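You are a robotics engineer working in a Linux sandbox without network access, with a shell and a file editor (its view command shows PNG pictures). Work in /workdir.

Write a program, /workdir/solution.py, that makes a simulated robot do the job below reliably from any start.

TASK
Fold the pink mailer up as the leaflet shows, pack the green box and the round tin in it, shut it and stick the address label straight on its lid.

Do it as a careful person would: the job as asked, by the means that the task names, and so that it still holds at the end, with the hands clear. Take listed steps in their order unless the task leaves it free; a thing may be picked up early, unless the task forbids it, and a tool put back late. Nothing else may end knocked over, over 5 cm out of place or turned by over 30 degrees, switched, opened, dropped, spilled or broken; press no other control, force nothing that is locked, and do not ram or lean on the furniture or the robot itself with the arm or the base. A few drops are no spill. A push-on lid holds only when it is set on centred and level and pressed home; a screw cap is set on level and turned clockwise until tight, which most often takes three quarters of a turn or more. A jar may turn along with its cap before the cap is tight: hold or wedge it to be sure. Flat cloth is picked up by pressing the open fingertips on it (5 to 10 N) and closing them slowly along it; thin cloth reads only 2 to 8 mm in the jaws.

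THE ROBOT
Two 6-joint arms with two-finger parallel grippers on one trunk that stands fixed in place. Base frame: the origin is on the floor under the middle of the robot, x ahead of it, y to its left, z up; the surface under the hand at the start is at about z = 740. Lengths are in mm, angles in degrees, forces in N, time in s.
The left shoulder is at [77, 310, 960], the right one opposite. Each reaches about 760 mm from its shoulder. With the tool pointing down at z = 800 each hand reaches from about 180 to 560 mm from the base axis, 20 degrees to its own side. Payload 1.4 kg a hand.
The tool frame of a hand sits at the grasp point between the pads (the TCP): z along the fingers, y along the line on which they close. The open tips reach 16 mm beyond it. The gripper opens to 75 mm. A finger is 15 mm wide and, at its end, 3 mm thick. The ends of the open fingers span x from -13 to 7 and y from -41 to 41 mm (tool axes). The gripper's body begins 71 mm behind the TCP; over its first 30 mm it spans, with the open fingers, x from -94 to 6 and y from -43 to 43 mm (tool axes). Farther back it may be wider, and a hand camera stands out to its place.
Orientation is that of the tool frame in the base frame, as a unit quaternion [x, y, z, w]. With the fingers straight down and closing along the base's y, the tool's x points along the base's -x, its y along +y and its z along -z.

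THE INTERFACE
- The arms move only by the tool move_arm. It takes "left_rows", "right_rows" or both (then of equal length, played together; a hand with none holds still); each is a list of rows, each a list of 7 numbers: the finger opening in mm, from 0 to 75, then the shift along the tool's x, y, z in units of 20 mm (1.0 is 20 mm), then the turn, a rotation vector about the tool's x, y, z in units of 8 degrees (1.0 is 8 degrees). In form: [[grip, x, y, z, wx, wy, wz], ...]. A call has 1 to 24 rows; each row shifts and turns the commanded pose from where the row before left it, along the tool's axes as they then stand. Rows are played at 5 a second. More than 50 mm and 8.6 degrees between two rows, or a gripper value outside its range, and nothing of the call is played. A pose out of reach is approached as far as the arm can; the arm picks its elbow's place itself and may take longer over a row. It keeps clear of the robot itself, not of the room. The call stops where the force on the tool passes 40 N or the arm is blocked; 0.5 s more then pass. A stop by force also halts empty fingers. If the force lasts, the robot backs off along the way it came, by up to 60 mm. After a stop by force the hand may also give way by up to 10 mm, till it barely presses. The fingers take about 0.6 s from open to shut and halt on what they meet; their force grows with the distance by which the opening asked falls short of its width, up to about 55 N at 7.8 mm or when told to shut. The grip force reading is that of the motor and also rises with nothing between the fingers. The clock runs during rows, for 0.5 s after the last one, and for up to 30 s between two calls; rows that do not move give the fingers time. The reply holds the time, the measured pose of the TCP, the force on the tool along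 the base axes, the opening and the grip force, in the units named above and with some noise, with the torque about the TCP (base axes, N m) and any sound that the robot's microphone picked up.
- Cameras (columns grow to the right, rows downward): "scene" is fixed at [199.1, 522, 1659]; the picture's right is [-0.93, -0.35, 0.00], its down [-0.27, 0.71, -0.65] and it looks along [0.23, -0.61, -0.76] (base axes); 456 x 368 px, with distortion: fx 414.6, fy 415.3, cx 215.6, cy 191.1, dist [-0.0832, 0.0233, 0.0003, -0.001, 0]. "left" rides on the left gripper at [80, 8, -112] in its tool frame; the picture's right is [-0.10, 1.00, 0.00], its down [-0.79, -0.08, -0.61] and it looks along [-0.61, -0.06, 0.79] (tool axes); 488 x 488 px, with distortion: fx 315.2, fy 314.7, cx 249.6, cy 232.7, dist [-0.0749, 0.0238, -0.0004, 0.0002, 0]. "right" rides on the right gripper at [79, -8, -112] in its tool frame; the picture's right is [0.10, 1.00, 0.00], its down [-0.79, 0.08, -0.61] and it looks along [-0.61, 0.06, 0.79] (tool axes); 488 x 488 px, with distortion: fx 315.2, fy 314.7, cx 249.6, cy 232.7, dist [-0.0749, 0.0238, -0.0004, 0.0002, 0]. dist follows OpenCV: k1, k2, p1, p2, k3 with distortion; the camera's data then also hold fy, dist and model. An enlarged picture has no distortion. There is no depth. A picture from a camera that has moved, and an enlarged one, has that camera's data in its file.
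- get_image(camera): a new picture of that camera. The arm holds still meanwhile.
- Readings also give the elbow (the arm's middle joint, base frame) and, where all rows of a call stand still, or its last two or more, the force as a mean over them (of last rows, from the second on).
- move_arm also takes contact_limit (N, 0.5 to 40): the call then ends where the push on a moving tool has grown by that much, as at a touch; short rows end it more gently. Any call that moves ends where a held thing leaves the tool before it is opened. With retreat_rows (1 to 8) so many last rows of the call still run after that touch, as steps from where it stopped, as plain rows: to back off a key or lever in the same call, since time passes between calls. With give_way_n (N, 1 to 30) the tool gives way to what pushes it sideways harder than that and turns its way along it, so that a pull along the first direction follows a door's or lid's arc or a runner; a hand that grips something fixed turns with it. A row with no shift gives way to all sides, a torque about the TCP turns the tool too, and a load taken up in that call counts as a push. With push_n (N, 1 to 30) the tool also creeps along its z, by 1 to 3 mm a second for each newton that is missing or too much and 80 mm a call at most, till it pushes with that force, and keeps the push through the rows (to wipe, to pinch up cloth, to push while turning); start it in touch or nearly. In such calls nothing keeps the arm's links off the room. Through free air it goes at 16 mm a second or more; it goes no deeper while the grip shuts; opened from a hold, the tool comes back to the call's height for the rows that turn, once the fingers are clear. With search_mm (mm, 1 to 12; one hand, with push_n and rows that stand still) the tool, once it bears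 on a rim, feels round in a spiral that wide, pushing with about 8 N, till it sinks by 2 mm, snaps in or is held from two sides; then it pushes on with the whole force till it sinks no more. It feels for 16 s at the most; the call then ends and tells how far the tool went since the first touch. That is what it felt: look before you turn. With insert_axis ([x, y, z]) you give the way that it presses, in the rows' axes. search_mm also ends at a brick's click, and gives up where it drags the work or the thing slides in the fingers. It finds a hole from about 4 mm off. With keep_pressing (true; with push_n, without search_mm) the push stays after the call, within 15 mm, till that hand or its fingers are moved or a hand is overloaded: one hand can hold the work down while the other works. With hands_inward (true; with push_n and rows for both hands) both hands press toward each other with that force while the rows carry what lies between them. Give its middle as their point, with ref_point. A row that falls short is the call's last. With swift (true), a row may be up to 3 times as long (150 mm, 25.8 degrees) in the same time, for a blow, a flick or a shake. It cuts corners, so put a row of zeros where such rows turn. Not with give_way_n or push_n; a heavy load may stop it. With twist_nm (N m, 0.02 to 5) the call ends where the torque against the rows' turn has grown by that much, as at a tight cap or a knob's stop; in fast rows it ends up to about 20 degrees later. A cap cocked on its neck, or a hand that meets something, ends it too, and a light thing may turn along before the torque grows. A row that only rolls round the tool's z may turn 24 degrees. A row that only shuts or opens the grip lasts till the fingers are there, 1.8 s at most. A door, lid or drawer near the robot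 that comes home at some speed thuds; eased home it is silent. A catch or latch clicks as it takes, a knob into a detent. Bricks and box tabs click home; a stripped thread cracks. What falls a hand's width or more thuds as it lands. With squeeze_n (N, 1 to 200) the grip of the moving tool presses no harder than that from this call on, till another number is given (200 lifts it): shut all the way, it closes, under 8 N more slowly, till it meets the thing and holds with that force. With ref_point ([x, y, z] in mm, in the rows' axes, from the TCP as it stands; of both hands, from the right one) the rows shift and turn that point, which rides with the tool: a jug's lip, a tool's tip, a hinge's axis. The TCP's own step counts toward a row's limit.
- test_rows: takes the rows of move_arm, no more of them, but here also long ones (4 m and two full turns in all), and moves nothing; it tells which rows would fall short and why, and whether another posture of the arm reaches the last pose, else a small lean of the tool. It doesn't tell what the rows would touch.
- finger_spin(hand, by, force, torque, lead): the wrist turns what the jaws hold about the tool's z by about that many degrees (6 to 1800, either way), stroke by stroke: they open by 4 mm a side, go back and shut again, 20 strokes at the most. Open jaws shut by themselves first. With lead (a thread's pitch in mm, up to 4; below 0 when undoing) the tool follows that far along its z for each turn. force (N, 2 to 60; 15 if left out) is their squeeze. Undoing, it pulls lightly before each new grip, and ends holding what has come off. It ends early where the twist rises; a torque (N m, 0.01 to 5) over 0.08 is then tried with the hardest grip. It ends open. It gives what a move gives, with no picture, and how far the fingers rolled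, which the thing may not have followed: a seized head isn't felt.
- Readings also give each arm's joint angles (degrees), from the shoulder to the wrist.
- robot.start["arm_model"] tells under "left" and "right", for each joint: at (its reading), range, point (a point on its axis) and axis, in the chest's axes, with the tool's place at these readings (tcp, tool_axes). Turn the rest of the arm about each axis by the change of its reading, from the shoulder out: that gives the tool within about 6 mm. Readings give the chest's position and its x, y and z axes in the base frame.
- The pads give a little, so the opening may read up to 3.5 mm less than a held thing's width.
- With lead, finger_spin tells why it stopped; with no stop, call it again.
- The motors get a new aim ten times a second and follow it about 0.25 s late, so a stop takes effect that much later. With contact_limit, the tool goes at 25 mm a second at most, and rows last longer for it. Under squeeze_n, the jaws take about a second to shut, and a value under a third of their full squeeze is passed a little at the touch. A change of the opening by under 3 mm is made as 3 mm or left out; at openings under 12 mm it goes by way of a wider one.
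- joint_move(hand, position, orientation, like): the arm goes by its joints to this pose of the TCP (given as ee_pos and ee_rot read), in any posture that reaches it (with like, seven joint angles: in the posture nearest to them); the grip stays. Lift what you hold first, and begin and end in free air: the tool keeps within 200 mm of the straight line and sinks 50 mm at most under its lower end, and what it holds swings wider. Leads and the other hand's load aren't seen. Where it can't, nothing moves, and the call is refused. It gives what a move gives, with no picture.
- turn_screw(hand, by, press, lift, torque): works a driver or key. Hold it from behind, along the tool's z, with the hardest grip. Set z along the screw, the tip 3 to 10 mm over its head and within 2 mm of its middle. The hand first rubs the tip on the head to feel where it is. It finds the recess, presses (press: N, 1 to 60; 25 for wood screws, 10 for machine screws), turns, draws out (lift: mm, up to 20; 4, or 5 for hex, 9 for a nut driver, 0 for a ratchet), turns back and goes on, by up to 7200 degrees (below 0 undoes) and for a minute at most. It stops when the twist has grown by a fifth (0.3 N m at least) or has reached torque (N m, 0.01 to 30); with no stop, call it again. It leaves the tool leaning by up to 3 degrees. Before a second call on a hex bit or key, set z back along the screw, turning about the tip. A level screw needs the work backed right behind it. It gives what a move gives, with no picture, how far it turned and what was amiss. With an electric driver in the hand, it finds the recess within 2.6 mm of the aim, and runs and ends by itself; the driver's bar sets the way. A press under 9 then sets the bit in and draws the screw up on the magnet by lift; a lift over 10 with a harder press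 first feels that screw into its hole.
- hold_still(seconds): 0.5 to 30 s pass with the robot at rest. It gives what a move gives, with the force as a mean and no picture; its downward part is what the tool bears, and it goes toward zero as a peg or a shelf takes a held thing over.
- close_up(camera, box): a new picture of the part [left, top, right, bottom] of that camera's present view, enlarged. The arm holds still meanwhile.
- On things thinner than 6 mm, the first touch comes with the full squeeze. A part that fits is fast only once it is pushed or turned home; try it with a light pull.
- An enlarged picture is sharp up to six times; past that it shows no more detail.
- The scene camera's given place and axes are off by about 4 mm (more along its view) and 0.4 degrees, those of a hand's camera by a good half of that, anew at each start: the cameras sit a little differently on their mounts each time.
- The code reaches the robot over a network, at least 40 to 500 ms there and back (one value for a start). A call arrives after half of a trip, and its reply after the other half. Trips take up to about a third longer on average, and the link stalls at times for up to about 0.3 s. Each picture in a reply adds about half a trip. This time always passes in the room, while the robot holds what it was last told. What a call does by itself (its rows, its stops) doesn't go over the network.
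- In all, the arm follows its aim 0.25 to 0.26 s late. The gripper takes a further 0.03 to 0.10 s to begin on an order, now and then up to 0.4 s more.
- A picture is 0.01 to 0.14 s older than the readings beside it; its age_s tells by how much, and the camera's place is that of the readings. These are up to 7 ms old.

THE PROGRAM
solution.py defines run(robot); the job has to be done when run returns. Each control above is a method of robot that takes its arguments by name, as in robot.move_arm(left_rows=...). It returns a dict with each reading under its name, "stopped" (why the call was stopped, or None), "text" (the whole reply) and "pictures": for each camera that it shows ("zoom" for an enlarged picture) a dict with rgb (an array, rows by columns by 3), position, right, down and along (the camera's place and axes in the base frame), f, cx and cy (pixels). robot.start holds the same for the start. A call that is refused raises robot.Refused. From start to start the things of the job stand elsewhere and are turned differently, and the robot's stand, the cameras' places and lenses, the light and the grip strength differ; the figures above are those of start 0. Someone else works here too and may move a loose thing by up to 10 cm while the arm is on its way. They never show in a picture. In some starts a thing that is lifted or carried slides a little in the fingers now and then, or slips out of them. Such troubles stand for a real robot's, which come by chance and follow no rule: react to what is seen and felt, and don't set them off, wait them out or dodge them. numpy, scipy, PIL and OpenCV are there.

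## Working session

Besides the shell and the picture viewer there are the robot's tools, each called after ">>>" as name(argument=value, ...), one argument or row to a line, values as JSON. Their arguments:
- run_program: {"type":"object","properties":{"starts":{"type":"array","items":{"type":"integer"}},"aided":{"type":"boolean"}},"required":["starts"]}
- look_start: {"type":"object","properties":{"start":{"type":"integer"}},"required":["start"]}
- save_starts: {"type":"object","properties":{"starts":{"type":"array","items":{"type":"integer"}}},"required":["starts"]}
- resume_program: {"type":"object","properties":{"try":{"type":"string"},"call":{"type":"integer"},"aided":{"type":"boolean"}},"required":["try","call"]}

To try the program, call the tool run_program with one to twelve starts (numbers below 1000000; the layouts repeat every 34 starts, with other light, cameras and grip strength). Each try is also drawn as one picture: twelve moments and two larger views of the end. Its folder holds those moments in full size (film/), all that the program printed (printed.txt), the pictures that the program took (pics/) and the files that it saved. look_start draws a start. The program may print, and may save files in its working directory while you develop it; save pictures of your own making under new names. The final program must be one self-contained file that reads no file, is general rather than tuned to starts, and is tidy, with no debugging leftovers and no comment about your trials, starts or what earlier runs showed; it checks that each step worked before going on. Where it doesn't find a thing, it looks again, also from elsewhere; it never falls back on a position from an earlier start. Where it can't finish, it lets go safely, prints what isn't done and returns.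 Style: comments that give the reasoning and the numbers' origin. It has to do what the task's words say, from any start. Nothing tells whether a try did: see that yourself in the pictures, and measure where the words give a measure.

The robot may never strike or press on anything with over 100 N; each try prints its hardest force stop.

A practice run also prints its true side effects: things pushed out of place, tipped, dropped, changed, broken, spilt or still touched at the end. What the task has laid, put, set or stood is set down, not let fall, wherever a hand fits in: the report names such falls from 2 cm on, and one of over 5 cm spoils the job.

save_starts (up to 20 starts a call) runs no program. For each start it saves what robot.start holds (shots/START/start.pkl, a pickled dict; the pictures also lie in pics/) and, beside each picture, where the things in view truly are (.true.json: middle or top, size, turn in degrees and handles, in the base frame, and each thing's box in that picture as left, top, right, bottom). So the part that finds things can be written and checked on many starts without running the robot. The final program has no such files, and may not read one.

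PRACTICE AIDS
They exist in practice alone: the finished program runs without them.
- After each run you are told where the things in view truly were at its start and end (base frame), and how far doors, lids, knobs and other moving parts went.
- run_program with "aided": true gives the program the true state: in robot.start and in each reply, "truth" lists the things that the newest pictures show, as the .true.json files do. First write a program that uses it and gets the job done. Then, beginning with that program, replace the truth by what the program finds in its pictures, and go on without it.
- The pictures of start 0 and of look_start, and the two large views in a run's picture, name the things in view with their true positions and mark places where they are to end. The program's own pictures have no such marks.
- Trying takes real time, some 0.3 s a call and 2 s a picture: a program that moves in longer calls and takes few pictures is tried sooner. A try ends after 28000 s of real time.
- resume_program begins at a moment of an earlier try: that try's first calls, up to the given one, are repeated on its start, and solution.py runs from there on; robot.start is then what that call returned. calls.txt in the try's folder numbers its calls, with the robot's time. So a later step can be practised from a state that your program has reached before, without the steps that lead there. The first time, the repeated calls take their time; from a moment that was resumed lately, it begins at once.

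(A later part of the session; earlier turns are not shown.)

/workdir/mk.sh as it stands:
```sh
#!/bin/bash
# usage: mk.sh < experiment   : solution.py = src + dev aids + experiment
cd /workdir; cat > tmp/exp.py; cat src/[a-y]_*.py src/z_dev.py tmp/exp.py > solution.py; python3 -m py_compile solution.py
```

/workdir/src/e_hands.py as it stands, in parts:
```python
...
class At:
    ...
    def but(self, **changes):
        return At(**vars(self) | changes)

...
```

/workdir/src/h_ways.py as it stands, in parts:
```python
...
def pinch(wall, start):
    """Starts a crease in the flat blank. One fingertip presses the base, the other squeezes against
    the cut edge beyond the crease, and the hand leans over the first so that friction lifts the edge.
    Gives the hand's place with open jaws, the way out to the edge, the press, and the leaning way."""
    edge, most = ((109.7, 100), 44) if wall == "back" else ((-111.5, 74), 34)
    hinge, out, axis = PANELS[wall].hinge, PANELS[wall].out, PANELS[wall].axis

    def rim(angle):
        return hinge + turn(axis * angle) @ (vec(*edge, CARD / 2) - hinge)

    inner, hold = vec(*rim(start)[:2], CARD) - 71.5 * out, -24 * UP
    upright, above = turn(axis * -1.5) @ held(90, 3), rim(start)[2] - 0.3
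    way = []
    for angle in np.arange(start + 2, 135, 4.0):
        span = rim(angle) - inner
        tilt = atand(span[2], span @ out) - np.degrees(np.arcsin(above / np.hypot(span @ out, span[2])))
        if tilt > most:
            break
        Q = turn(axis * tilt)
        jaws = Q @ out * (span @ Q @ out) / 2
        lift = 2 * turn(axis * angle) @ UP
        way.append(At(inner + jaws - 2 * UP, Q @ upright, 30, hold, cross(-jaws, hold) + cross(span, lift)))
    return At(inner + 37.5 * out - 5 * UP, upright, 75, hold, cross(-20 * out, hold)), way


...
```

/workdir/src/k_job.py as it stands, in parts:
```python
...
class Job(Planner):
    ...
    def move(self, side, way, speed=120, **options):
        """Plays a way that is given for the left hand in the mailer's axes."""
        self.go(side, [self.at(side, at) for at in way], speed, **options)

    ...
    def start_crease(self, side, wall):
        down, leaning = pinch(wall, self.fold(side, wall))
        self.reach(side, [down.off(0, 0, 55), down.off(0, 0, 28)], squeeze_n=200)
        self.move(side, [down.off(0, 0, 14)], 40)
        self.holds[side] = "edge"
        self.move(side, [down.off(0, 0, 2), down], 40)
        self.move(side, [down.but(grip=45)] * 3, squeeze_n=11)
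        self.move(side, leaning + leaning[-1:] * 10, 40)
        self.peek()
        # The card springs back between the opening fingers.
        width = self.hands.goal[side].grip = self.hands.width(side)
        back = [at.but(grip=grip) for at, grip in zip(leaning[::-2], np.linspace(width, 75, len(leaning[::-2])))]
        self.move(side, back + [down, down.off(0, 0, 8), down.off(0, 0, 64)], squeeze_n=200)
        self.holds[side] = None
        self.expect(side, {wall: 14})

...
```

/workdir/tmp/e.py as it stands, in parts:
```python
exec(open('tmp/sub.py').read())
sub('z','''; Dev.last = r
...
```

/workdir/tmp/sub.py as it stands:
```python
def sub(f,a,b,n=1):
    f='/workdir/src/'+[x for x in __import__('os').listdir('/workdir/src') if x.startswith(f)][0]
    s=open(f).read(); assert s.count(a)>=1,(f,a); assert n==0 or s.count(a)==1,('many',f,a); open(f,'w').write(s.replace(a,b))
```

```bash
cd /workdir; cat src/i_worker.py src/j_planner.py src/z_dev.py
```

```text
# ---------------------------------------------------------------------------- getting about

def mirrored(side, az, pitch=0.0, lean=0.0):
    """held() for the left hand, or its mirror image for the right."""
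    return held(SIGN[side] * az, pitch, SIGN[side] * lean)


def shortfall(value, wanted):
    return np.maximum(wanted - value, 0)


class Worker:
    """The hands, with what is known of the mailer and the bench, and safe ways to move them."""

    def __init__(self, robot):
        self.hands, self.mailer = Hands(robot), None
        self.bench = Bench(np.full(len(Bench.CELLS), 90.0))
        self.load = {side: np.zeros((0, 4)) for side in SIDES}  # spheres of what a hand holds, in its axes

    def gaps(self, side, q, grip):
        """An arm's gaps to the table, the stand, the other arm, the bench's things and the mailer."""
        chain = self.hands.arm[side].real(q)
        load = self.load[side][:, :3] @ inverse(chain[1]) + chain[0][:, None]
        spheres = np.concatenate([hand_at(*chain[:2], grip), np.dstack([load, np.tile(self.load[side][:, 3], (len(q), 1))]),
                                  links_at(*chain)], 1)
        return np.stack([(spheres[..., 2] - spheres[..., 3]).min(1) - TABLE,
                         body_gap(arm_at(self.hands.arm[side].chain(q), grip)),
                         sphere_gap(spheres, self.hands.spheres(OTHER[side])) - 10,
                         self.bench.gap(spheres),
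                         self.mailer.gap(spheres) if self.mailer else np.full(len(q), 99)], 1)

    def play(self, tracks, **options):
        """Plays tracks to their end. Card that springs out of the jaws stops a call like a thing that is
        lost; then both hands take their ways up again, and the pictures tell later what came of it."""
        hands = self.hands
        for _ in range(4):
            ways = {side: tracks[side].way if side in tracks else [hands.goal[side]] for side in SIDES}
            left, why = hands.play(tracks, **options)
            if not why:
                for side in tracks:
                    if not hands.goal[side].push.any() and self.gaps(side, hands.joints(side)[None], [hands.width(side)]).min() > 3:
                        hands.retrim(side)
                return
            if "left the tool" not in why:
                break
            done = max(len(track.way) for track in tracks.values()) - left
            tracks = {side: hands.track(side, way[min(done, len(way) - 1):], 200) for side, way in ways.items()}
        raise Failed(why)

    def go(self, side, way, speed=120, **options):
        self.play({side: self.hands.track(side, way, speed)}, **options)

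    def haul(self, side, at, speed, within):
        """Goes to a point against friction. What the soft arm falls short by is added to its aim."""
        lead = np.zeros(3)
        for _ in range(4):
            self.go(side, [at.but(tip=at.tip + lead)], speed)
            miss = (at.tip - self.hands.pose(side)[0]) * [1, 1, 0]
            if norm(miss) < within:
                break
            lead += miss * min(1, 15 / norm(miss))

    def travel(self, side, goal):
        """Takes a hand through free air, by its joints: directly, or by a detour if that is clearer."""
        hands, arm, start = self.hands, self.hands.arm[side], self.hands.goal[side]
        best = None
        for x, y, z in ((0, 0, 0), (0, 0, 50), (0, 60, 40), (0, 0, 120), (0, 130, 70), (50, 60, 100), (-60, 60, 110),
                        (0, 70, 190), (0, 200, 140), (60, 0, 200)):
            detour = [start.off(x, SIGN[side] * y, z), goal.off(x, SIGN[side] * y, z)]
            for vias in ([detour[:1], detour[1:], detour] if z else [[]]):
                way = [start] + vias + [goal]
                corners = arm.solve(stack(way, "tip"), stack(way, "R"))
                if vias and arm.margin(corners[1:-1]).min() < 2:
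                    continue
                # A row takes at most 45 mm, or 11 degrees of a joint.
                steps = np.maximum(norm(np.diff(stack(way, "tip"), axis=0)) / 45, np.abs(np.diff(corners, axis=0)).max(1) / 11)
                marks = np.r_[0, np.cumsum(np.ceil(steps + 1e-3))]
                rows = np.arange(marks[-1] + 1)
                q = np.stack([np.interp(rows, marks, joint) for joint in corners.T], 1)
                grip = np.interp(rows, [0, marks[-1]], [start.grip, goal.grip])
                # 25 mm all round, but near its ends no more than they have.
                gaps = self.gaps(side, q, grip)
                wanted = np.minimum(np.minimum(gaps[0] + 5 * rows[:, None], gaps[-1] + 5 * rows[::-1, None]) - 3, 25)
                lack = shortfall(gaps, wanted).max()
                if best is None or len(rows) + 1.5 * lack < best[0]:
                    best = len(rows) + 1.5 * lack, lack, q[1:], grip[1:], shortfall(gaps, np.minimum(wanted, 0)).max()
            if best[1] < 4:
                break
        _, _, q, grip, clash = best
        if clash > 5 or arm.margin(q[-1]) < 0:
            raise Failed(f"the {side} hand has no free way to {np.round(goal.tip)}")
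        p, R = arm.real(q)[:2]
        self.play({side: Track(arm, [At(*pose) for pose in zip(p + TIP * R[..., 2], R, grip)][:-1] + [goal.off()], q)})
        if side in hands.adrift:
            hands.anchor(side)

    def face(self, side, target, az, pitch, lean=0, distance=340):
        """Takes a hand to a free pose, as near to this one as may be, from which its camera sees the
        target. The gripper fills the picture's lower part, so the aim is 24 degrees off the tool's axis."""
        k = grid([0, -20, 20], [1, 0.6, 0.2], [1, 0.85, 1.2], [0, -60, 60], [0, 60, 120])
        R = mirrored(side, az + k[:, 0], pitch * k[:, 1], lean * k[:, 1])
        tips = target + np.c_[k[:, 3], SIGN[side] * k[:, 4], 0 * k[:, 4]]
        tips -= apply(R, vec(80, 0, -112 - TIP) + np.outer(distance * k[:, 2], [-0.41, 0, 0.91]))
        q = self.hands.arm[side].solve(tips, R)
        cost = np.abs(k - k[0]) @ [0.15, 10, 15, 0.06, 0.06] + 3 * shortfall(self.hands.arm[side].margin(q), 8)
        near = cost.argsort()[:60]
        lack = shortfall(self.gaps(side, q[near], np.full(len(near), 75.0)), 25).sum(1)
        best = near[(cost[near] + 2 * lack).argmin()]
        with suppress(Failed):  # the view from where the hand gets to may still serve
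            self.travel(side, At(tips[best], R[best], 75))

    def park(self, side):
        self.travel(side, At((270, 390 * SIGN[side], TABLE + 220), mirrored(side, 180, 8), 75))

    def find_blank(self):
        """Looks for the flat blank all over the bench with both hands' cameras, if need be from
        several places. Gives the sights that show it."""
        places = grid(np.arange(170, 500, 22), np.arange(-220, 240, 22), np.arange(-56, 57, 8))
        for x, y, az in ((300, 210, 105), (240, 230, 135), (370, 230, 95), (300, 330, 95)):
            for side in sorted(SIDES, key=lambda side: SIGN[side] * self.hands.goal[side].tip[1]):
                self.travel(side, At((x, SIGN[side] * y, TABLE + 230), mirrored(side, az, 10), 75))
            views = [self.hands.view(side) for side in SIDES]
            for view in views:
                self.mailer = search([view], Mailer((0, 0, TABLE), np.eye(3)), places)
                if self.sight(view)[1].support > 0.7:
                    return [self.sight(view) for view in views]
        raise Failed("the flat mailer is nowhere to be seen")

    def sight(self, view):
        """A hand's view with the flat blank fitted to it, free in all six ways."""
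        guess = search([view], self.mailer, around(self.mailer.place, 40, 8, 6, 3))
        return view, fit([view], guess, free=(25, 25, 25, 5, 5, 5), gates=(20, 16, 12, 9, 6, 4, 3, 2, 1.5))

    def settle(self, sights):
        """Calibrates the arms with these sights, and fits the blank to each of them anew."""
        place, misfits = calibrate(self.hands.arm, [s for s in sights if s[1].support > 0.6], self.mailer.place)
        self.mailer = self.mailer.placed(*place)
        for k, (view, _) in enumerate(sights):
            view.eye, view.R = self.hands.arm[view.side].camera(view.joints, view.mount)
            sights[k] = view, fit([view], self.mailer, free=(25, 25, 25, 5, 5, 5))
        for side in SIDES:
            self.hands.goal[side] = At(*self.hands.pose(side), self.hands.goal[side].grip)
        return misfits

    def learn_arms(self):
        """The hands lie degrees off from where the motors read them. The flat blank is a pattern of known
        size, so views of it from postures like those of the work tell the joints' errors."""
        hands, sights = self.hands, self.find_blank()
        self.settle(sights)
        self.bench = Bench(90 + 2 * ((Bench.CELLS - self.mailer.at(270, 0, 0)) @ self.mailer.R[:, 0]).clip(0))

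        def watch(sides):
            for side in sides:
                self.face(side, self.mailer.at(30, 60 * SIGN[side], 0), 115, 18, distance=380)

        for side in SIDES:
            self.park(OTHER[side])
            for pose in ((90, 32, -28), (100, 3, -35), (60, 12, 5), (90, 32, 35), (100, 0, 45), (135, 10, 15),
                         (180, 8, 30), (185, 22, 0), (180, 12, -42)):
                self.face(side, self.mailer.at(45, 0, 0), *pose)
                sights.append(self.sight(hands.view(side)))
            self.settle(sights)
        self.park("right")
        watch(SIDES)
        sights += [self.sight(hands.view(side)) for side in SIDES]
        self.settle(sights)
        return sights, self.settle(sights)


# ---------------------------------------------------------------------------- choosing places

LOOSE = ("green box", "tin")


def level(places):
    """Origins on the table and yaws of places (x, y, yaw)."""
    return np.concatenate([places[..., :2], np.full(places.shape[:-1] + (1,), TABLE)], -1), places[..., 2]


def balls(points, radius):
    return np.concatenate([points, np.full(points.shape[:-1] + (1,), radius)], -1)


class Planner(Worker):
    """Finds where the work can be done. Costs are squares of what is missing of a margin: 100 means
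    that a joint is at its stop, or that the arm touches something."""

    def strain(self, side, at, skip=()):
        """The cost of a way point, or of a stack of them."""
        arm = self.hands.arm[side]
        q = arm.solve(at.tip, at.R, rounds=1)
        aim = q + arm.lead(q, at.push, at.twist)
        return (shortfall(np.minimum(arm.margin(q), arm.margin(aim)), 10) ** 2
                + shortfall(body_gap(arm_at(arm.chain(aim), at.grip)), 20) ** 2 / 4
                + shortfall(self.bench.gap(arm_at(arm.real(q), at.grip), skip), 20) ** 2 / 4)

    def outline(self, places):
        """Points of the mailer's rim if it stood at these places."""
        origins, yaws = level(places)
        rim = (self.mailer.points("rim")[::4] - self.mailer.origin) @ self.mailer.R
        return balls(rim @ inverse(rz(yaws)) + origins[..., None, :], 0)

    def place_costs(self, places, needs, skip):
        """`needs` lists (hand, way point) for the work to come."""
        here, (origins, yaws) = self.mailer.place, level(places)
        cost = sum(self.strain(side, at.into(side, origins, yaws), skip) for side, at in needs)
        # On its way the mailer comes no nearer to anything than it is now, or than 12 mm.
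        wanted = min(self.bench.gap(self.outline(here), skip), 12)
        for share, gap in ((0.3, wanted), (0.65, wanted), (1, 12)):
            cost += shortfall(self.bench.gap(self.outline(here + share * (places - here)), skip), gap) ** 2 / 2
        # The base, and the front wall while it lies flat, must have the table under them.
        front = 54 + 70 * cosd(self.mailer.folds["front"])
        cost += shortfall(places[:, 0] - front * cosd(yaws) - 88 * np.abs(sind(yaws)), self.bench.edge + 5) ** 2 / 4
        return cost + 0.04 * norm(places[:, :2] - here[:2]) + 0.1 * np.abs(yaws - here[2]) + (yaws / 12) ** 2

    def best_place(self, needs, skip=()):
        """The place for the mailer and its cost; it stays where it is unless a move gains something."""
        here = self.mailer.place
        staying = self.place_costs(here[None], needs, skip)[0]
        if staying < 8:
            return here, staying
        places = grid(np.arange(260, 420, 30), np.arange(-150, 151, 37.5), np.arange(-24, 25, 12))
        for reach, swing in ((20, 8), (8, 3)):
            places = around(places[self.place_costs(places, needs, skip).argmin()], reach, reach, swing, swing)
        costs = self.place_costs(places, needs, skip)
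        return (here, staying) if staying < costs.min() + 8 else (places[costs.argmin()], costs.min())

    def room(self, place, needs):
        """Spheres that fill what the mailer and the hands take up for this work."""
        here = self.mailer.place
        hands = [at.into(side, *level(place)) for side, at in needs]
        return np.vstack([self.outline(here + share * (place - here)) for share in (0.3, 0.65, 1)]
                         + [hand_at(at.tip - TIP * at.R[:, 2], at.R, at.grip) for at in hands])

    def best_slide(self, name, room):
        """How the left hand best slides a loose thing to where it is in easy reach and out of `room`:
        its fingertips' pose on top of the thing, and the shift."""
        block, shoulder = self.bench.blocks[name], self.hands.arm["left"].points[0]
        top = block.at(0, 0, block.size[2] / 2 - 2)
        shifts = np.c_[grid(np.arange(240, 560, 25), np.arange(100, 520, 25)), np.full(13 * 17, top[2])] - top
        body = balls(block.centre + np.outer([-0.5, 0, 0.5], rz(block.yaw)[:, 0]) * (block.size[0] - block.size[1]), 24)
        cost = 0.03 * norm(shifts) + shortfall(440, norm((top + shifts - shoulder)[:, :2])) ** 2 / 25
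        cost += shortfall(top[0] + shifts[:, 0], self.bench.edge + 70) ** 2 / 4
        for share in np.linspace(0.2, 1, 5):
            moved = body + balls(share * shifts, 0)[:, None]
            for gap, now in ((self.bench.gap(moved, [name]), self.bench.gap(body, [name])), (self.mailer.gap(moved), self.mailer.gap(body))):
                cost += shortfall(gap, 25 if share == 1 else min(now, 10)) ** 2 / 2
        cost += shortfall(sphere_gap(moved, room), 45) ** 2 / 8
        best = None
        for az, pitch in grid([110, 145, 180, 215], [5, 22, 40]):
            at = At(top, held(az, pitch), 22, (0, 0, -5))
            total = cost + self.strain("left", at, [name]) + self.strain("left", at.but(tip=top + shifts, R=np.tile(at.R, (len(shifts), 1, 1))), [name])
            if best is None or total.min() < best[0]:
                best = total.min(), at, shifts[total.argmin()]
        return best[1:]

    def best_grip(self, name):
        """The left hand's best pose for gripping a loose thing, its pitch, and its cost."""
        block = self.bench.blocks[name]
        bearings, pitches = ((block.yaw + vec(0, 180), [0, 10, 20, 30]) if name == "green box" else (np.arange(60, 271, 15), [20]))
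        ways = grid(bearings, pitches)
        at = At(np.tile([*block.centre[:2], TABLE + 4], (len(ways), 1)), held(*ways.T), 66)
        cost = self.strain("left", at, [name]) + self.strain("left", at.but(tip=at.tip + 70 * UP), [name]) + 0.2 * ways[:, 1]
        cost += shortfall(self.mailer.gap(hand_at(at.tip - TIP * at.R[..., 2], at.R, at.grip)), 10) ** 2
        k = cost.argmin()
        return At(at.tip[k], at.R[k], at.grip), ways[k, 1], cost[k]


# ---------------------------------------------------------------- development aids
import pickle, os, sys, time, glob, traceback, json
np.set_printoptions(precision=1, suppress=True, linewidth=220)
_log = open('log.txt', 'w', buffering=1)
def log(*a): _log.write(' '.join(map(str, a)) + '\n')
NAMES = {'front':'front wall','back':'back wall','lid':'lid','tuck':'tuck flap'}
SHORT = {'front':'F','back':'B','lid':'lid','tuck':'tuck'}
for _s in SIDES:
    for _a,_b,_k in (('front ear','front ear','fe'),('back ear','back ear','be'),('outer','outer wall','o'),('top','wall top','t'),('inner','inner wall','i'),('wing','lid wing','w')):
        NAMES[f'{_s} {_a}'] = f'{_s} {_b}'; SHORT[f'{_s} {_a}'] = _s[0].upper()+_k
class Dev: moved = 0; job = None; truth = {}; n = 0; gauge = None; t = 0; shots = 0
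def true_place():
    m = Dev.truth.get('pink mailer')
    return None if m is None else gauged(vec(*m['centre'][:2], m['yaw'] + 90))
def gauged(p):
    if Dev.gauge is None: return p
    a, b = Dev.gauge; d = rz(b[2] - a[2])[:2, :2] @ (p[:2] - a[:2]) + b[:2]
    return vec(*d, p[2] + b[2] - a[2])
def true_folds(): return {k: Dev.truth['pink mailer ' + n]['now'] for k, n in NAMES.items() if 'pink mailer ' + n in Dev.truth}
def fold_line(f): return ' '.join(f'{SHORT[k]}={v:.0f}' for k, v in f.items() if k in SHORT and abs(v) > 0.6)
def truth_line():
    m = Dev.truth.get('pink mailer')
    return (f"{true_place()} tilt {m['tilt']} " if m else '') + fold_line(true_folds())
class Counting:
    def __init__(s, robot): s._r = robot; s.start = robot.start; s.Refused = robot.Refused
    def __getattr__(s, k):
        f = getattr(s._r, k)
        def g(**kw):
            try: r = f(**kw)
            except s.Refused as e: log('    ! refused', k, str(e)[:200]); raise
            Dev.n += 1; Dev.t = r.get('t', Dev.t)
            if 't' in r: Dev.moved = Dev.n
            if r.get('truth') is not None and r.get('pictures'): Dev.truth.update({t['name']: t for t in r['truth']}); Dev.fresh = {t['name'] for t in r['truth']}
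            if k in ('move_arm', 'joint_move', 'hold_still'):
                for line in r['text'].split('\n'):
                    if not line.startswith(('t:', 'stops so far', 'left_', 'right_', 'left joints', 'right joints', 'chest')): log('    !', line[:230])
            return r
        return g
_play = Hands.play
def _logged_play(self, tracks, **options):
    out = _play(self, tracks, **options); m = Dev.job.mailer if Dev.job else None
    o, M = (m.origin, m.R) if m else (np.zeros(3), np.eye(3))
    where = [f.name for f in traceback.extract_stack()[:-1] if f.name not in ('play', 'move', '<module>', 'run', 'main', 'do', '<lambda>', 'go', 'reach', 'insist', 'face', 'dev_run')][-2:]
    for s, tr in tracks.items():
        p, Rr = self.pose(s); a = tr.way[-1]
        log(f"#{Dev.n} {self.reply['t']} {'/'.join(where)} {s[0].upper()}{len(tr.way)} at {M.T@(p-o)} d {M.T@(p-a.tip)} r {M.T@turn_of(Rr@a.R.T)} F {M.T@self.reply[s+'_contact_force']}{' w %.1f' % self.width(s) if a.grip < 74 else ''}", out[1] or '')
        LAGS.append((s, tr.aims[-1], self.joints(s), tr.aims[-1] - tr.aims[max(-2, -len(tr.aims))], norm(a.push), self.trim[s], self.slack[s], where[-1], Dev.n))
    return out
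LAGS = []
Hands.play = _logged_play
def scene_shot(j, tag='', half=190, centre=None):
    sc = Dev.scene; d = np.array([sc['right'], sc['down'], sc['along']]) @ ((j.mailer.at(20, 0, 50) if centre is None else centre) - sc['position'])
    x, y, w = sc['cx'] + sc['f']*d[0]/d[2], sc['cy'] + sc['f']*d[1]/d[2], sc['f']*half/d[2]
    r = j.hands.robot.close_up(camera='scene', box=[max(0,x-w), max(0,y-w*.8), min(455,x+w), min(367,y+w*.8)])
    cv2.imwrite(f'v{Dev.n:03d}{tag}.jpg', r['pictures']['zoom']['rgb'][..., ::-1]); log(f'#{Dev.n}   >> {tag}', truth_line())
def slim(view):
    d = dict(vars(view))
    for k in ('tint', 'pink', 'dark', 'border'): d.pop(k, None)
    return d
def begin(robot, cls):
    Dev.scene = {k: v for k, v in robot.start['pictures']['scene'].items() if k != 'rgb'}
    Dev.truth = {t['name']: t for t in robot.start.get('truth') or []}
    Dev.job = cls(Counting(robot)); return Dev.job

DRY = bool(os.environ.get('DRY'))
class Pk(pickle.Pickler):
    def persistent_id(s, o):
        if isinstance(o, type) and o.__module__ == Job.__module__: return o.__name__
        if isinstance(o, Counting): return 'robot'
def unpk(path, robot):
    class U(pickle.Unpickler):
        def persistent_load(s, k): return robot if k == 'robot' else globals()[k]
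    return U(open(path, 'rb')).load()
def thing_truth(name):
    t = Dev.truth.get({'tin': 'round tin', 'label': 'address label'}.get(name, name))
    return None if t is None else vec(*gauged(vec(*t['centre'][:2], t['yaw'] + 90 * (name == 'label'))), t['centre'][2])
class DevJob(Job):
    cheat = True; extra = False
    def measure(self, views):
        if DRY:
            M_[0] = self.mailer; return
        prior = self.mailer; t0 = time.process_time()
        if not self.cheat or hasattr(Job, 'measure'): Job.measure(self, views)
        got = self.mailer; side = views[0].side
        rec = dict(n=Dev.n, step=Dev.step, views=[slim(v) for v in views], prior=(prior.place, prior.folds), holds=dict(self.holds))
        if Dev.aided:
            missing = [k for k, n in NAMES.items() if 'pink mailer ' + n not in Dev.fresh]
            if missing: self.hands.robot.get_image(camera='scene')
            if self.extra: rec['more'] = [slim(self.hands.view(OTHER[side]))]
            tp, tf = true_place(), true_folds(); tp[2] = prior.yaw + wrap(tp[2] - prior.yaw, 180)
            rec['truth'] = tp, tf, Dev.truth['pink mailer']['tilt'], Dev.truth['pink mailer']['centre'][2]
            bad = {SHORT[k]: round(got.folds[k] - v) for k, v in tf.items() if abs(got.folds[k] - v) > 4}
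            log(f'#{Dev.n} LOOK {side[0]} true', truth_line(), '| moved', tp - prior.place, '| err', got.place - tp, bad, f'{time.process_time()-t0:.1f}s')
            if self.cheat: self.mailer = Mailer((*tp[:2], TABLE), rz(tp[2]), tf)
        else: log(f'#{Dev.n} LOOK {side[0]}', got.place, fold_line(got.folds), '| moved', got.place - prior.place, f'sup {got.support:.2f}', f'{time.process_time()-t0:.1f}s')
        rec['got'] = got.place, got.folds
        for v in rec['views'] + rec.get('more', []): v['rgb'] = cv2.imencode('.png', v['rgb'])[1]
        pickle.dump(rec, open(f'look{Dev.n:04d}.pkl', 'wb'))
    def peek(self, tag=''):
        if DRY or not Dev.aided: return
        if tag: return scene_shot(self, tag)
        self.hands.robot.get_image(camera='scene'); log(f'#{Dev.n}   >>', truth_line())
    def find(self, name):
        if DRY:
            b = self.bench.blocks[name]; self.face('right' if name == 'label' else 'left', b.centre, 170, 12, distance=330); return b
        b = super().find(name); log(f'#{Dev.n} FIND', name, b.centre, round(b.yaw, 1), round(b.misfit, 2), 'true', thing_truth(name)); return b
    def best_place(self, needs, skip=()):
        t0 = time.process_time(); p, c = super().best_place(needs, skip); log('   PLAN', self.mailer.place, '->', p, f'cost {c:.0f}', skip, f'{time.process_time()-t0:.1f}s'); return p, c
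    def best_slide(self, name, room):
        at, shift = super().best_slide(name, room); log('   SLIDE', name, at.tip, shift, at.R[:, 2] * 10); return at, shift
    def best_grip(self, name):
        out = super().best_grip(name); log('   GRIP', name, out[0].R[:, 2] * 10, out[1:]); return out
    def travel(self, side, goal):
        try: super().travel(side, goal)
        except Failed as e: log('   ! travel:', e); raise
    def look_round(self):
        if not DRY:
            super().look_round()
            t = Dev.truth.get('pink mailer')
            if t: Dev.gauge = vec(*t['centre'][:2], t['yaw'] + 90), self.mailer.place
            log('SURVEY', self.mailer.place, 'gauge', Dev.gauge, 'edge', self.bench.edge, {k: (b.centre, round(b.yaw)) for k, b in self.bench.blocks.items()}); return
        T = Dev.truth; self.mailer = M_[0]; self.packed, self.labelled = set(), False
        for a in self.hands.arm.values(): a.errors = a.errors * 0
        for s in SIDES: self.hands.anchor(s)
        x0 = max(self.mailer.points('rim')[:, 0].max() + 10, 550); C = Bench.CELLS
        self.bench = Bench(np.where((C[:, 0] > x0) & (C[:, 1] > -350) & (C[:, 1] < 40), 20 + 2.2 * (C[:, 0] - x0), 0), 190)
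        for k in THINGS:
            t = thing_truth(k); self.bench.note(k, Block((*t[:2], TABLE + THINGS[k][1]), t[2], THINGS[k][0]))
def dev_run(robot, upto=None, cheat=True, extra=False, tries=2):
    resume = robot.start['t'] > 1; Job.TRIES = tries
    if resume:
        key = lambda r: vec(r['t'], *r['left_joint angles'], *r['right_joint angles'])
        cks = [(norm(np.load(f) - key(robot.start)), -os.path.getmtime(f), f[:-4]) for f in glob.glob('/workdir/runs/*/ck*.npy')]
        d, _, path = min(cks); log('RESUME', path, round(d, 1))
        c = Counting(robot); j, d = unpk(path + '.pkl', c); Dev.job = j
        for k, v in d.items(): setattr(Dev, k, v)
        Dev.n = Dev.moved = d.get('moved', Dev.n - 1)
    else:
        j = begin(robot, DevJob); Dev.k = 0; Dev.step = 'survey'
    Dev.aided = robot.start.get('truth') is not None; j.cheat = cheat and Dev.aided; j.extra = extra
    try:
        if not resume: j.look_round()
        for k, step in enumerate(j.steps()):
            if k < Dev.k: continue
            Dev.k, Dev.step = k, step[0]
            if not DRY: Pk(open(f'ck{k}.pkl', 'wb')).dump((j, {a: getattr(Dev, a) for a in ('k', 'n', 'gauge', 'truth', 'scene', 't', 'step', 'moved')}))
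            if not DRY: r = j.hands.reply; np.save(f'ck{k}.npy', vec(r['t'], *r['left_joint angles'], *r['right_joint angles']))
            if k == upto: break
            log(f'#{Dev.n} {Dev.t} ===== ck{k} @{Dev.moved}', step[0]); j.insist(*step)
        log(f'#{Dev.n} {Dev.t} ===== END @{Dev.moved} cpu {time.process_time():.0f}')
    except Failed as e: log('===== FAILED', e); print('FAILED', e)
    except Exception: log(traceback.format_exc()); print(traceback.format_exc()[-300:])
    pickle.dump(LAGS, open('lags.pkl', 'wb'))
_print = print
def print(*a): log('   PRINT', *a); _print(*a)
M_ = [None]
def resumed(robot):
    key = lambda r: vec(r['t'], *r['left_joint angles'], *r['right_joint angles'])
    d, _, path = min((norm(np.load(f) - key(robot.start)), -os.path.getmtime(f), f[:-4]) for f in glob.glob('/workdir/runs/*/ck*.npy'))
    log('RESUME', path, round(d, 1)); j, d = unpk(path + '.pkl', Counting(robot)); Dev.job = j
    for k, v in d.items(): setattr(Dev, k, v)
    Dev.n = Dev.moved = d.get('moved', Dev.n - 1); Dev.aided = robot.start.get('truth') is not None; j.cheat = Dev.aided
    return j
def tip_shot(j, side, finger=0, half=60, tag=''):
    g = j.hands.width(side) / 2 * finger; x, y = 249.6 + 315 * (g + 8 * (1 if side == 'right' else -1)) / 150, 232.7 - 315 * 0.1
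    if not hasattr(Dev, 'mount'): Dev.mount = {}
    if side not in Dev.mount: Dev.mount[side] = j.hands.view(side)
    v = Dev.mount[side]; v.eye, v.R = j.hands.arm[side].camera(j.hands.joints(side), v.mount); p, R = j.hands.pose(side)
    x, y = v.project(p + g * R[:, 1])
    r = j.hands.robot.close_up(camera=side, box=[max(0, x - half), max(0, y - half), min(487, x + half), min(487, y + half)])
    cv2.imwrite(f'v{Dev.n:03d}{tag}.jpg', r['pictures']['zoom']['rgb'][..., ::-1]); log(f'#{Dev.n}   >> {tag}', truth_line())
```

```bash
cd /workdir; cat tmp/exp.py; cat runs/083_start48/log.txt | cut -c1-200; grep -n "start_crease\|>>" runs/082_start*/log.txt | cut -c1-200 | head -20
```

```text
def run(robot):
    j = resumed(robot); side = j.lay_out('back', back_needs); j.look(side, 110)
    down, leaning = pinch('back', 0)
    j.reach(side, [down.off(0, 0, 55), down.off(0, 0, 28)], squeeze_n=200); j.move(side, [down.off(0, 0, 14)], 40)
    j.move(side, [down.off(0, 0, 2), down], 40); tip_shot(j, side, 1, 40)
    j.move(side, [down.but(grip=45)] * 2, squeeze_n=11); tip_shot(j, side, 1, 40); log(j.hands.reply['left_grip_force'])
    for at in leaning[:4]:
        j.move(side, [at], 40); tip_shot(j, side, 1, 40); log(j.hands.reply['left_grip_force'], j.hands.reply['left_wrist_torque'])
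RESUME /workdir/runs/082_start48/ck0 0.0
   PLAN [320.8 -43.    4.1] -> [342. -55.   0.] cost 1 () 0.3s
   PLAN [320.8 -43.    4.1] -> [350.  -45.5  15. ] cost 57 () 0.3s
#57 65.5 travel/travel R7 at [ -27.5 -100.7   66.6] d [ 0.5 -1.2 -0.7] r [ 0.   0.1 -0. ] F [3.  0.2 0.8] 
#58 66.9 lay_out/hold_base R3 at [-28.2 -67.   18.6] d [-0.2 -1.  -0.5] r [-0.1 -0.   0. ] F [ 0.6 -2.4  2.9] 
#59 68.5 lay_out/hold_base R5 at [-30.8 -67.6   4.4] d [-2.8 -1.6 -0.7] r [-0.6  0.3  0. ] F [ 0.3 -1.3  9.3] 
#60 69.6 _run_code/lay_out R2 at [-28.2 -68.9   5. ] d [-0.2 -2.9 -0.1] r [-0.7 -0.  -0.3] F [-3.3  0.4  7. ] 
#61 70.7 lay_out/haul R2 at [-14.7 -76.6   4.7] d [-2.4  0.6 -0.4] r [-0.3  0.1  0.3] F [-4.5  2.   7.5] 
#62 73.0 _run_code/lay_out R8 at [-36.3 -68.7   0.6] d [-8.3 -2.7 -2.6] r [-1.1  1.1  0.3] F [-3.1 -2.1 25.1] 
#63 75.0 travel/travel L6 at [-27.7 131.6 236.6] d [ 0.2 -2.3  0.4] r [-0.2 -0.  -0.3] F [-5.2  4.5 -3.3] 
#66 LOOK l true [334.8 -48.    3.1] tilt 0  | moved [-7.2  4.8  2.8] | err [ 7.2 -4.8 -2.8] {} 0.0s
#67 77.5 travel/travel L5 at [ 76.6 101.   51.3] d [ 0.9  1.  -1.5] r [0.2 0.2 0.3] F [-6.8  4.8  0.4] 
#68 78.6 _run_module_as_main/_run_code L2 at [ 75.7 101.3  26.1] d [0.  1.3 0.3] r [ 0.   0.1 -0. ] F [-3.9  3.5  2.1] 
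#69 79.7 _run_module_as_main/_run_code L2 at [ 75.7 100.5  12.2] d [0.  0.5 0.4] r [ 0.   0.1 -0.1] F [ 0.1 -0.4  1.4] 
#70 82.7 _run_module_as_main/_run_code L12 at [73.2 99.5  0. ] d [-2.5 -0.5  2.2] r [-0.4  0.7 -0.1] F [ 1.3  1.4 26.1] 
#72   >>  [334.8 -48.    3.1] tilt 0 
#73 89.2 _run_module_as_main/_run_code L2 at [72.7 99.5  0.4] d [-3.  -0.5  2.6] r [-0.5  0.8 -0. ] F [ 0.1  0.2 25.6] w 72.2 
#74   >>  [334.8 -48.    3.1] tilt 0 
12.8
#75 90.3 _run_module_as_main/_run_code L1 at [ 74.  100.    0.8] d [ 0.1 -0.   0.3] r [-0.3  0.  -0. ] F [-1.1  0.7 21. ] w 72.2 
#76   >>  [334.8 -48.    3.1] tilt 0 
12.6 [-0.02, 0.85, -0.12]
#77 91.5 _run_module_as_main/_run_code L1 at [ 72.2 100.    2.2] d [-1.6  0.  -0.3] r [-0.4  0.7 -0.1] F [ 3.8 -2.3 21.6] w 71.8 
#78   >>  [334.8 -48.    3.1] tilt 0 B=3 Lbe=2
11.6 [0.0, 1.11, 0.01]
#79 92.6 _run_module_as_main/_run_code L1 at [ 72.1 100.3   4.3] d [-1.5  0.3 -0.1] r [-0.7  1.   0. ] F [ 3.8 -3.1 22. ] w 71.8 
#80   >>  [334.8 -48.    3.1] tilt 0 B=7 Lbe=4
10.8 [-0.03, 1.04, 0.0]
#81 93.7 _run_module_as_main/_run_code L1 at [71.6 99.9  6.5] d [-1.6 -0.1  0.2] r [-1.1  0.9 -0. ] F [ 1.9 -0.9 23.7] w 71.4 
#82   >>  [334.8 -48.    3.1] tilt 0 B=10 Lbe=8
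9.4 [-0.01, 1.12, -0.01]
14:#68 78.6 raise_back/start_crease L2 at [ 75.6 101.1  25.4] d [-0.1  1.1 -0.4] r [-0.1  0.1  0.2] F [0.4 0.2 1.6] 
15:#69 79.7 raise_back/start_crease L2 at [ 75.9 101.   12.1] d [0.2 1.  0.3] r [-0.2  0.   0.2] F [ 0.1 -0.4  1.1] 
16:#70 82.8 raise_back/start_crease L12 at [ 72.4 101.3  -0.8] d [-3.3  1.3  1.4] r [-0.   0.9 -0.1] F [ 4.  -1.1 25.7] 
17:#71 88.9 raise_back/start_crease L3 at [ 72.1 101.1  -0.1] d [-3.6  1.1  2.1] r [-0.1  1.  -0. ] F [ 2.3 -0.4 24.9] w 71.1 
18:#72 94.4 raise_back/start_crease L24 at [ 48.  103.8  11.4] d [-14.8   3.8 -10.8] r [ 0.8  3.3 -0.6] F [-2.7 -1.9 22.2] w 31.2 
19:#73   >> [335.8 -49.    3.1] tilt 0 
20:#74 99.6 raise_back/start_crease L21 at [ 79.5 101.4  64. ] d [3.8 1.4 2.2] r [ 0.1 -0.5 -0.1] F [ 6.1 -5.4 -1.1] 
24:#80 104.9 raise_back/start_crease L2 at [ 74.1 102.5  23.9] d [-1.6  2.5 -1.9] r [0.3 0.6 0.1] F [-5.   3.9  1.3] 
25:#81 106.0 raise_back/start_crease L2 at [75.9 99.3 10.5] d [ 0.2 -0.7 -1.3] r [ 0.2 -0.  -0.1] F [-0.5  0.4 -0.1] 
26:#82 109.3 raise_back/start_crease L12 at [ 71.8 100.8  -1.1] d [-3.9  0.8  1.1] r [ 0.1  1.1 -0.1] F [ 2.2 -2.7 26. ] 
27:#83 115.4 raise_back/start_crease L3 at [ 73.4 100.4  -0. ] d [-2.3  0.4  2.2] r [-0.   0.9 -0. ] F [-1.2  0.4 26.2] w 73.0 
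28:#84 121.0 raise_back/start_crease L24 at [ 47.1 102.4  11. ] d [-15.7   2.4 -11.2] r [ 0.9  3.7 -0.7] F [-2.8 -1.4 21.9] w 28.1 
29:#85   >> [336.8 -49.    3.1] tilt 0 
30:#86 126.1 raise_back/start_crease L21 at [77.9 99.  62.5] d [ 2.2 -1.   0.7] r [-0.  -0.3 -0.2] F [ 6.6 -4.4 -2.1] 
34:#92 131.5 raise_back/start_crease L2 at [ 73.2 100.8  24.6] d [-2.5  0.8 -1.2] r [0.3 0.4 0.1] F [-0.3  0.6  0.5] 
35:#93 132.6 raise_back/start_crease L2 at [ 74.6 100.8  11.8] d [-1.1  0.8 -0. ] r [0.2 0.3 0.1] F [-0.2  0.   1.4] 
36:#94 135.7 raise_back/start_crease L12 at [ 73.1 101.    0.1] d [-2.6  1.   2.3] r [-0.4  0.8 -0.1] F [-0.5  0.6 27. ] 
37:#95 142.3 raise_back/start_crease L3 at [ 72.3 102.2  -0.6] d [-3.4  2.2  1.6] r [-0.3  1.   0.2] F [ 1.1 -1.4 26.8] w 72.2 
38:#96 147.8 raise_back/start_crease L24 at [ 46.2 103.3  10.7] d [-16.6   3.3 -11.5] r [ 0.2  3.3 -0.9] F [-3.1 -1.8 22.2] w 28.9 
39:#97   >> [336.8 -48.    2.1] tilt 0 
```

View /workdir/start0/pics/000_scene.png

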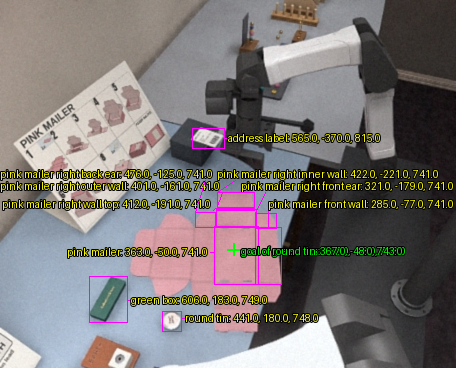

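```bash
cd /workdir; cat tmp/sub.py; python3 - <<'E'
exec(open('tmp/sub.py').read())
sub('h','for angle in np.arange(start + 2, 135, 4.0):','for angle in start + np.r_[2.6:8:1, 9:135:4]:')
sub('k','''        self.move(side, [down.but(grip=45)] * 3, squeeze_n=11)
        self.move(side, leaning + leaning[-1:] * 10, 40)
''','''        self.move(side, [down.but(grip=30)] * 2, squeeze_n=11)
        self.move(side, leaning[:1] * 4, 40)
        self.move(side, leaning + leaning[-1:] * 10, 40)
''')
E
echo "def run(robot): dev_run(robot, upto=2, extra=True, tries=1)" | ./mk.sh; cat last.sh
```

```text
def sub(f,a,b,n=1):
    f='/workdir/src/'+[x for x in __import__('os').listdir('/workdir/src') if x.startswith(f)][0]
    s=open(f).read(); assert s.count(a)>=1,(f,a); assert n==0 or s.count(a)==1,('many',f,a); open(f,'w').write(s.replace(a,b))
#!/bin/bash
# usage: last.sh [cols width] : print log of newest run, montage of its v*.png into tmp/a.png
cd /workdir; d=$(ls -dt runs/*/ | head -1); echo $d; tail -${3:-60} $d/log.txt; ls $d/v*.png >/dev/null 2>&1 && python3 tmp/mont.py tmp/a.png ${1:-4} ${2:-400} $d/v*.png; date +%T
```

>>> resume_program(
  try="080_start48",
  call=56,
  aided=true,
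)

```text
start 48: the program ran to its end; ended at 205 s after 72 calls; force stops 0; side effects: none; picture: runs/084_start48/film.png
truly, at the start (base frame, mm): pink mailer middle [321.0, -39.0, 741.0], turned -86.0 degrees; green box middle [361.0, 203.0, 749.0], turned -12.0 degrees; pink mailer inside top [325.0, -39.0, 743.0], turned -86.0 degrees; round tin middle [466.0, 218.0, 748.0], turned 32.0 degrees; address label middle [453.0, -302.0, 815.0], turned -99.0 degrees; pink mailer left inner wall middle [307.0, 142.0, 741.0], turned to 0.0 degrees (shut 90.0, open 0.0); pink mailer left wall top middle [309.0, 110.0, 741.0], turned to 0.0 degrees (shut 90.0, open 0.0); pink mailer left outer wall middle [312.0, 78.0, 741.0], turned to -0.0 degrees (shut 90.0, open 0.0); pink mailer left back ear middle [394.0, 75.0, 741.0], turned to 0.0 degrees (shut 90.0, open 0.0); pink mailer front wall middle [238.0, -45.0, 741.0], turned to 0.0 degrees (shut 90.0, open 0.0); pink mailer right front ear middle [248.0, -154.0, 741.0], turned to -0.0 degrees (shut 90.0, open 0.0); pink mailer left front ear middle [231.0, 63.0, 741.0], turned to -0.0 degrees (shut 90.0, open 0.0); pink mailer left lid wing middle [478.0, 71.0, 741.0], turned to 0.0 degrees (shut 90.0, open 0.0); pink mailer right outer wall middle [330.0, -156.0, 741.0], turned to -0.0 degrees (shut 90.0, open 0.0); pink mailer right wall top middle [332.0, -189.0, 741.0], turned to 0.0 degrees (shut 90.0, open 0.0); earth block middle [480.0, 358.0, 760.0], turned -90.0 degrees
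truly, at the end (base frame, mm): pink mailer middle [338.0, -44.0, 741.0], turned -87.0 degrees; green box middle [361.0, 203.0, 749.0], turned -12.0 degrees; pink mailer inside top [342.0, -44.0, 743.0], turned -87.0 degrees; round tin middle [466.0, 218.0, 748.0], turned 32.0 degrees; address label middle [453.0, -302.0, 815.0], turned -99.0 degrees; pink mailer right inner wall middle [346.0, -226.0, 742.0], turned to -0.0 degrees (shut 90.0, open 0.0); pink mailer right wall top middle [345.0, -194.0, 742.0], turned to -0.0 degrees (shut 90.0, open 0.0); pink mailer right front ear middle [261.0, -157.0, 742.0], turned to 0.0 degrees (shut 90.0, open 0.0); pink mailer right outer wall middle [343.0, -162.0, 742.0], turned to 0.0 degrees (shut 90.0, open 0.0); label feeder middle [496.0, -309.0, 777.0], turned -99.0 degrees; pink mailer left front ear middle [251.0, 60.0, 742.0], turned to 0.3 degrees (shut 90.0, open 0.0); pink mailer left outer wall middle [332.0, 73.0, 742.0], turned to 0.0 degrees (shut 90.0, open 0.0); pink mailer left wall top middle [331.0, 105.0, 742.0], turned to 0.3 degrees (shut 90.0, open 0.0); pink mailer right back ear middle [424.0, -149.0, 742.0], turned to 0.0 degrees (shut 90.0, open 0.0); pink mailer left inner wall middle [329.0, 137.0, 742.0], turned to -0.0 degrees (shut 90.0, open 0.0); pink mailer front wall middle [255.0, -48.0, 742.0], turned to 0.0 degrees (shut 90.0, open 0.0)
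truly, parts that move: pink mailer left inner wall turns from 90 (shut) to 0 (open) degrees: 0 at the start, 0 to 0 on the way, -0 at the end; pink mailer left wall top turns from 90 (shut) to 0 (open) degrees: 0 at the start, 0 to 0.3 on the way, 0.3 at the end; pink mailer left outer wall turns from 90 (shut) to 0 (open) degrees: -0 at the start, -0 to -0 on the way, 0 at the end; pink mailer left back ear turns from 90 (shut) to 0 (open) degrees: 0 at the start, 0 to 0.5 on the way, 0.1 at the end; pink mailer front wall turns from 90 (shut) to 0 (open) degrees: 0 at the start, 0 to 0 on the way, 0 at the end; pink mailer right front ear turns from 90 (shut) to 0 (open) degrees: -0 at the start, -0 to -0 on the way, 0 at the end; pink mailer left front ear turns from 90 (shut) to 0 (open) degrees: -0 at the start, -0 to 0.3 on the way, 0.3 at the end; pink mailer left lid wing turns from 90 (shut) to 0 (open) degrees: 0 at the start, 0 to 0.1 on the way, 0.1 at the end
raising the back wall: the back crease will not start
FAILED raising the back wall
```

```bash
cd /workdir; grep -n "start_crease\|>>" runs/084_start48/log.txt | grep -v "L2 at \[ *7[0-9.]* *[0-9.]* *[12][0-9]\." | cut -c1-160 | head -32
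```

```text
16:#70 83.1 raise_back/start_crease L12 at [ 73.7 100.4  -0.6] d [-2.   0.4  1.6] r [-0.4  0.8 -0.1] F [ 2.5 -1.  26.2] 
17:#71 89.0 raise_back/start_crease L2 at [72.2 99.8 -0.3] d [-3.5 -0.2  1.9] r [-0.5  1.  -0.1] F [ 0.6 -1.  25.7] w 70.7 
18:#72 90.5 raise_back/start_crease L4 at [ 73.7 100.3   1.1] d [-0.2  0.3  0.3] r [-0.4  0.1 -0. ] F [ 1.  -0.6 22.6] w 70.3 
19:#74 97.7 raise_back/start_crease L29 at [ 49.8 103.   11.6] d [-11.9   3.  -11.5] r [ 0.5  3.1 -0.5] F [-0.9 -0.4 21.5] w 30.8 
20:#75   >> [336.8 -49.    3.1] tilt 0 
21:#76 103.4 raise_back/start_crease L24 at [80.4 99.9 63.5] d [ 4.7 -0.1  1.7] r [-0.3 -0.6 -0.1] F [ 6.9 -5.6 -1.3] 
27:#84 113.3 raise_back/start_crease L12 at [74.  98.8  0.5] d [-1.7 -1.2  2.7] r [-0.4  0.6 -0.3] F [ 2.4 -1.6 25.9] 
28:#85 119.7 raise_back/start_crease L2 at [ 72.5 100.1  -0.6] d [-3.2  0.1  1.6] r [-0.3  1.  -0.1] F [-0.4  0.2 26.1] w 70.7 
29:#86 121.2 raise_back/start_crease L4 at [73.6 99.8  1. ] d [-0.3 -0.2  0.2] r [-0.6  0.1 -0.1] F [ 0.4  0.2 24.4] w 70.3 
30:#88 128.4 raise_back/start_crease L29 at [ 46.6 103.4  10.6] d [-15.    3.4 -12.4] r [ 0.8  3.4 -0.7] F [-3.  -1.  22.2] w 29.3 
31:#89   >> [336.8 -49.    3.1] tilt 0 
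32:#90 134.1 raise_back/start_crease L24 at [77.9 99.3 63.9] d [ 2.2 -0.7  2.1] r [-0.2 -0.4 -0.3] F [ 3.7 -3.1 -2.6] 
38:#98 143.8 raise_back/start_crease L12 at [ 71.4 101.1  -1.3] d [-4.3  1.1  0.9] r [-0.3  1.  -0. ] F [ 4.3 -2.7 26.8] 
39:#99 149.8 raise_back/start_crease L2 at [72.2 99.8 -0.3] d [-3.5 -0.2  1.9] r [-0.5  1.   0.1] F [ 0.9 -0.5 26.8] w 71.1 
40:#100 151.3 raise_back/start_crease L4 at [73.  99.5  0.8] d [-0.9 -0.5 -0.1] r [-0.3  0.  -0. ] F [-0.4  1.1 23.5] w 71.1 
41:#102 158.5 raise_back/start_crease L29 at [ 46.7 103.7  11.3] d [-14.9   3.7 -11.8] r [ 0.8  3.1 -0.4] F [-1.8 -0.8 22.4] w 31.2 
42:#103   >> [336.8 -49.    3.1] tilt 0 
43:#104 164.2 raise_back/start_crease L24 at [ 77.9 100.1  62.8] d [2.2 0.1 1. ] r [-0.1 -0.3 -0. ] F [-0.3 -0.1 -2.2] 
49:#112 173.9 raise_back/start_crease L12 at [74.1 99.3  0. ] d [-1.6 -0.7  2.2] r [-0.6  0.9 -0. ] F [ 0.3  0.2 24.7] 
50:#113 179.8 raise_back/start_crease L2 at [73.2 99.   0.4] d [-2.5 -1.   2.6] r [-0.6  0.8  0.1] F [ 1.7 -0.6 26. ] w 71.4 
51:#114 181.3 raise_back/start_crease L4 at [73.4 98.8  1. ] d [-0.5 -1.2  0.2] r [-0.5  0.2 -0. ] F [ 1.7 -0.6 22.8] w 71.4 
52:#116 189.0 raise_back/start_crease L29 at [ 47.4 101.2  12.1] d [-14.2   1.2 -10.9] r [ 0.7  2.8 -0.7] F [-3.  -0.4 22.1] w 29.6 
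53:#117   >> [336.8 -49.    3.1] tilt 0 
54:#118 194.8 raise_back/start_crease L24 at [77.4 98.9 63.9] d [ 1.7 -1.1  2.1] r [-0.4 -0.1 -0. ] F [-0.9  1.3 -0.9] 
```

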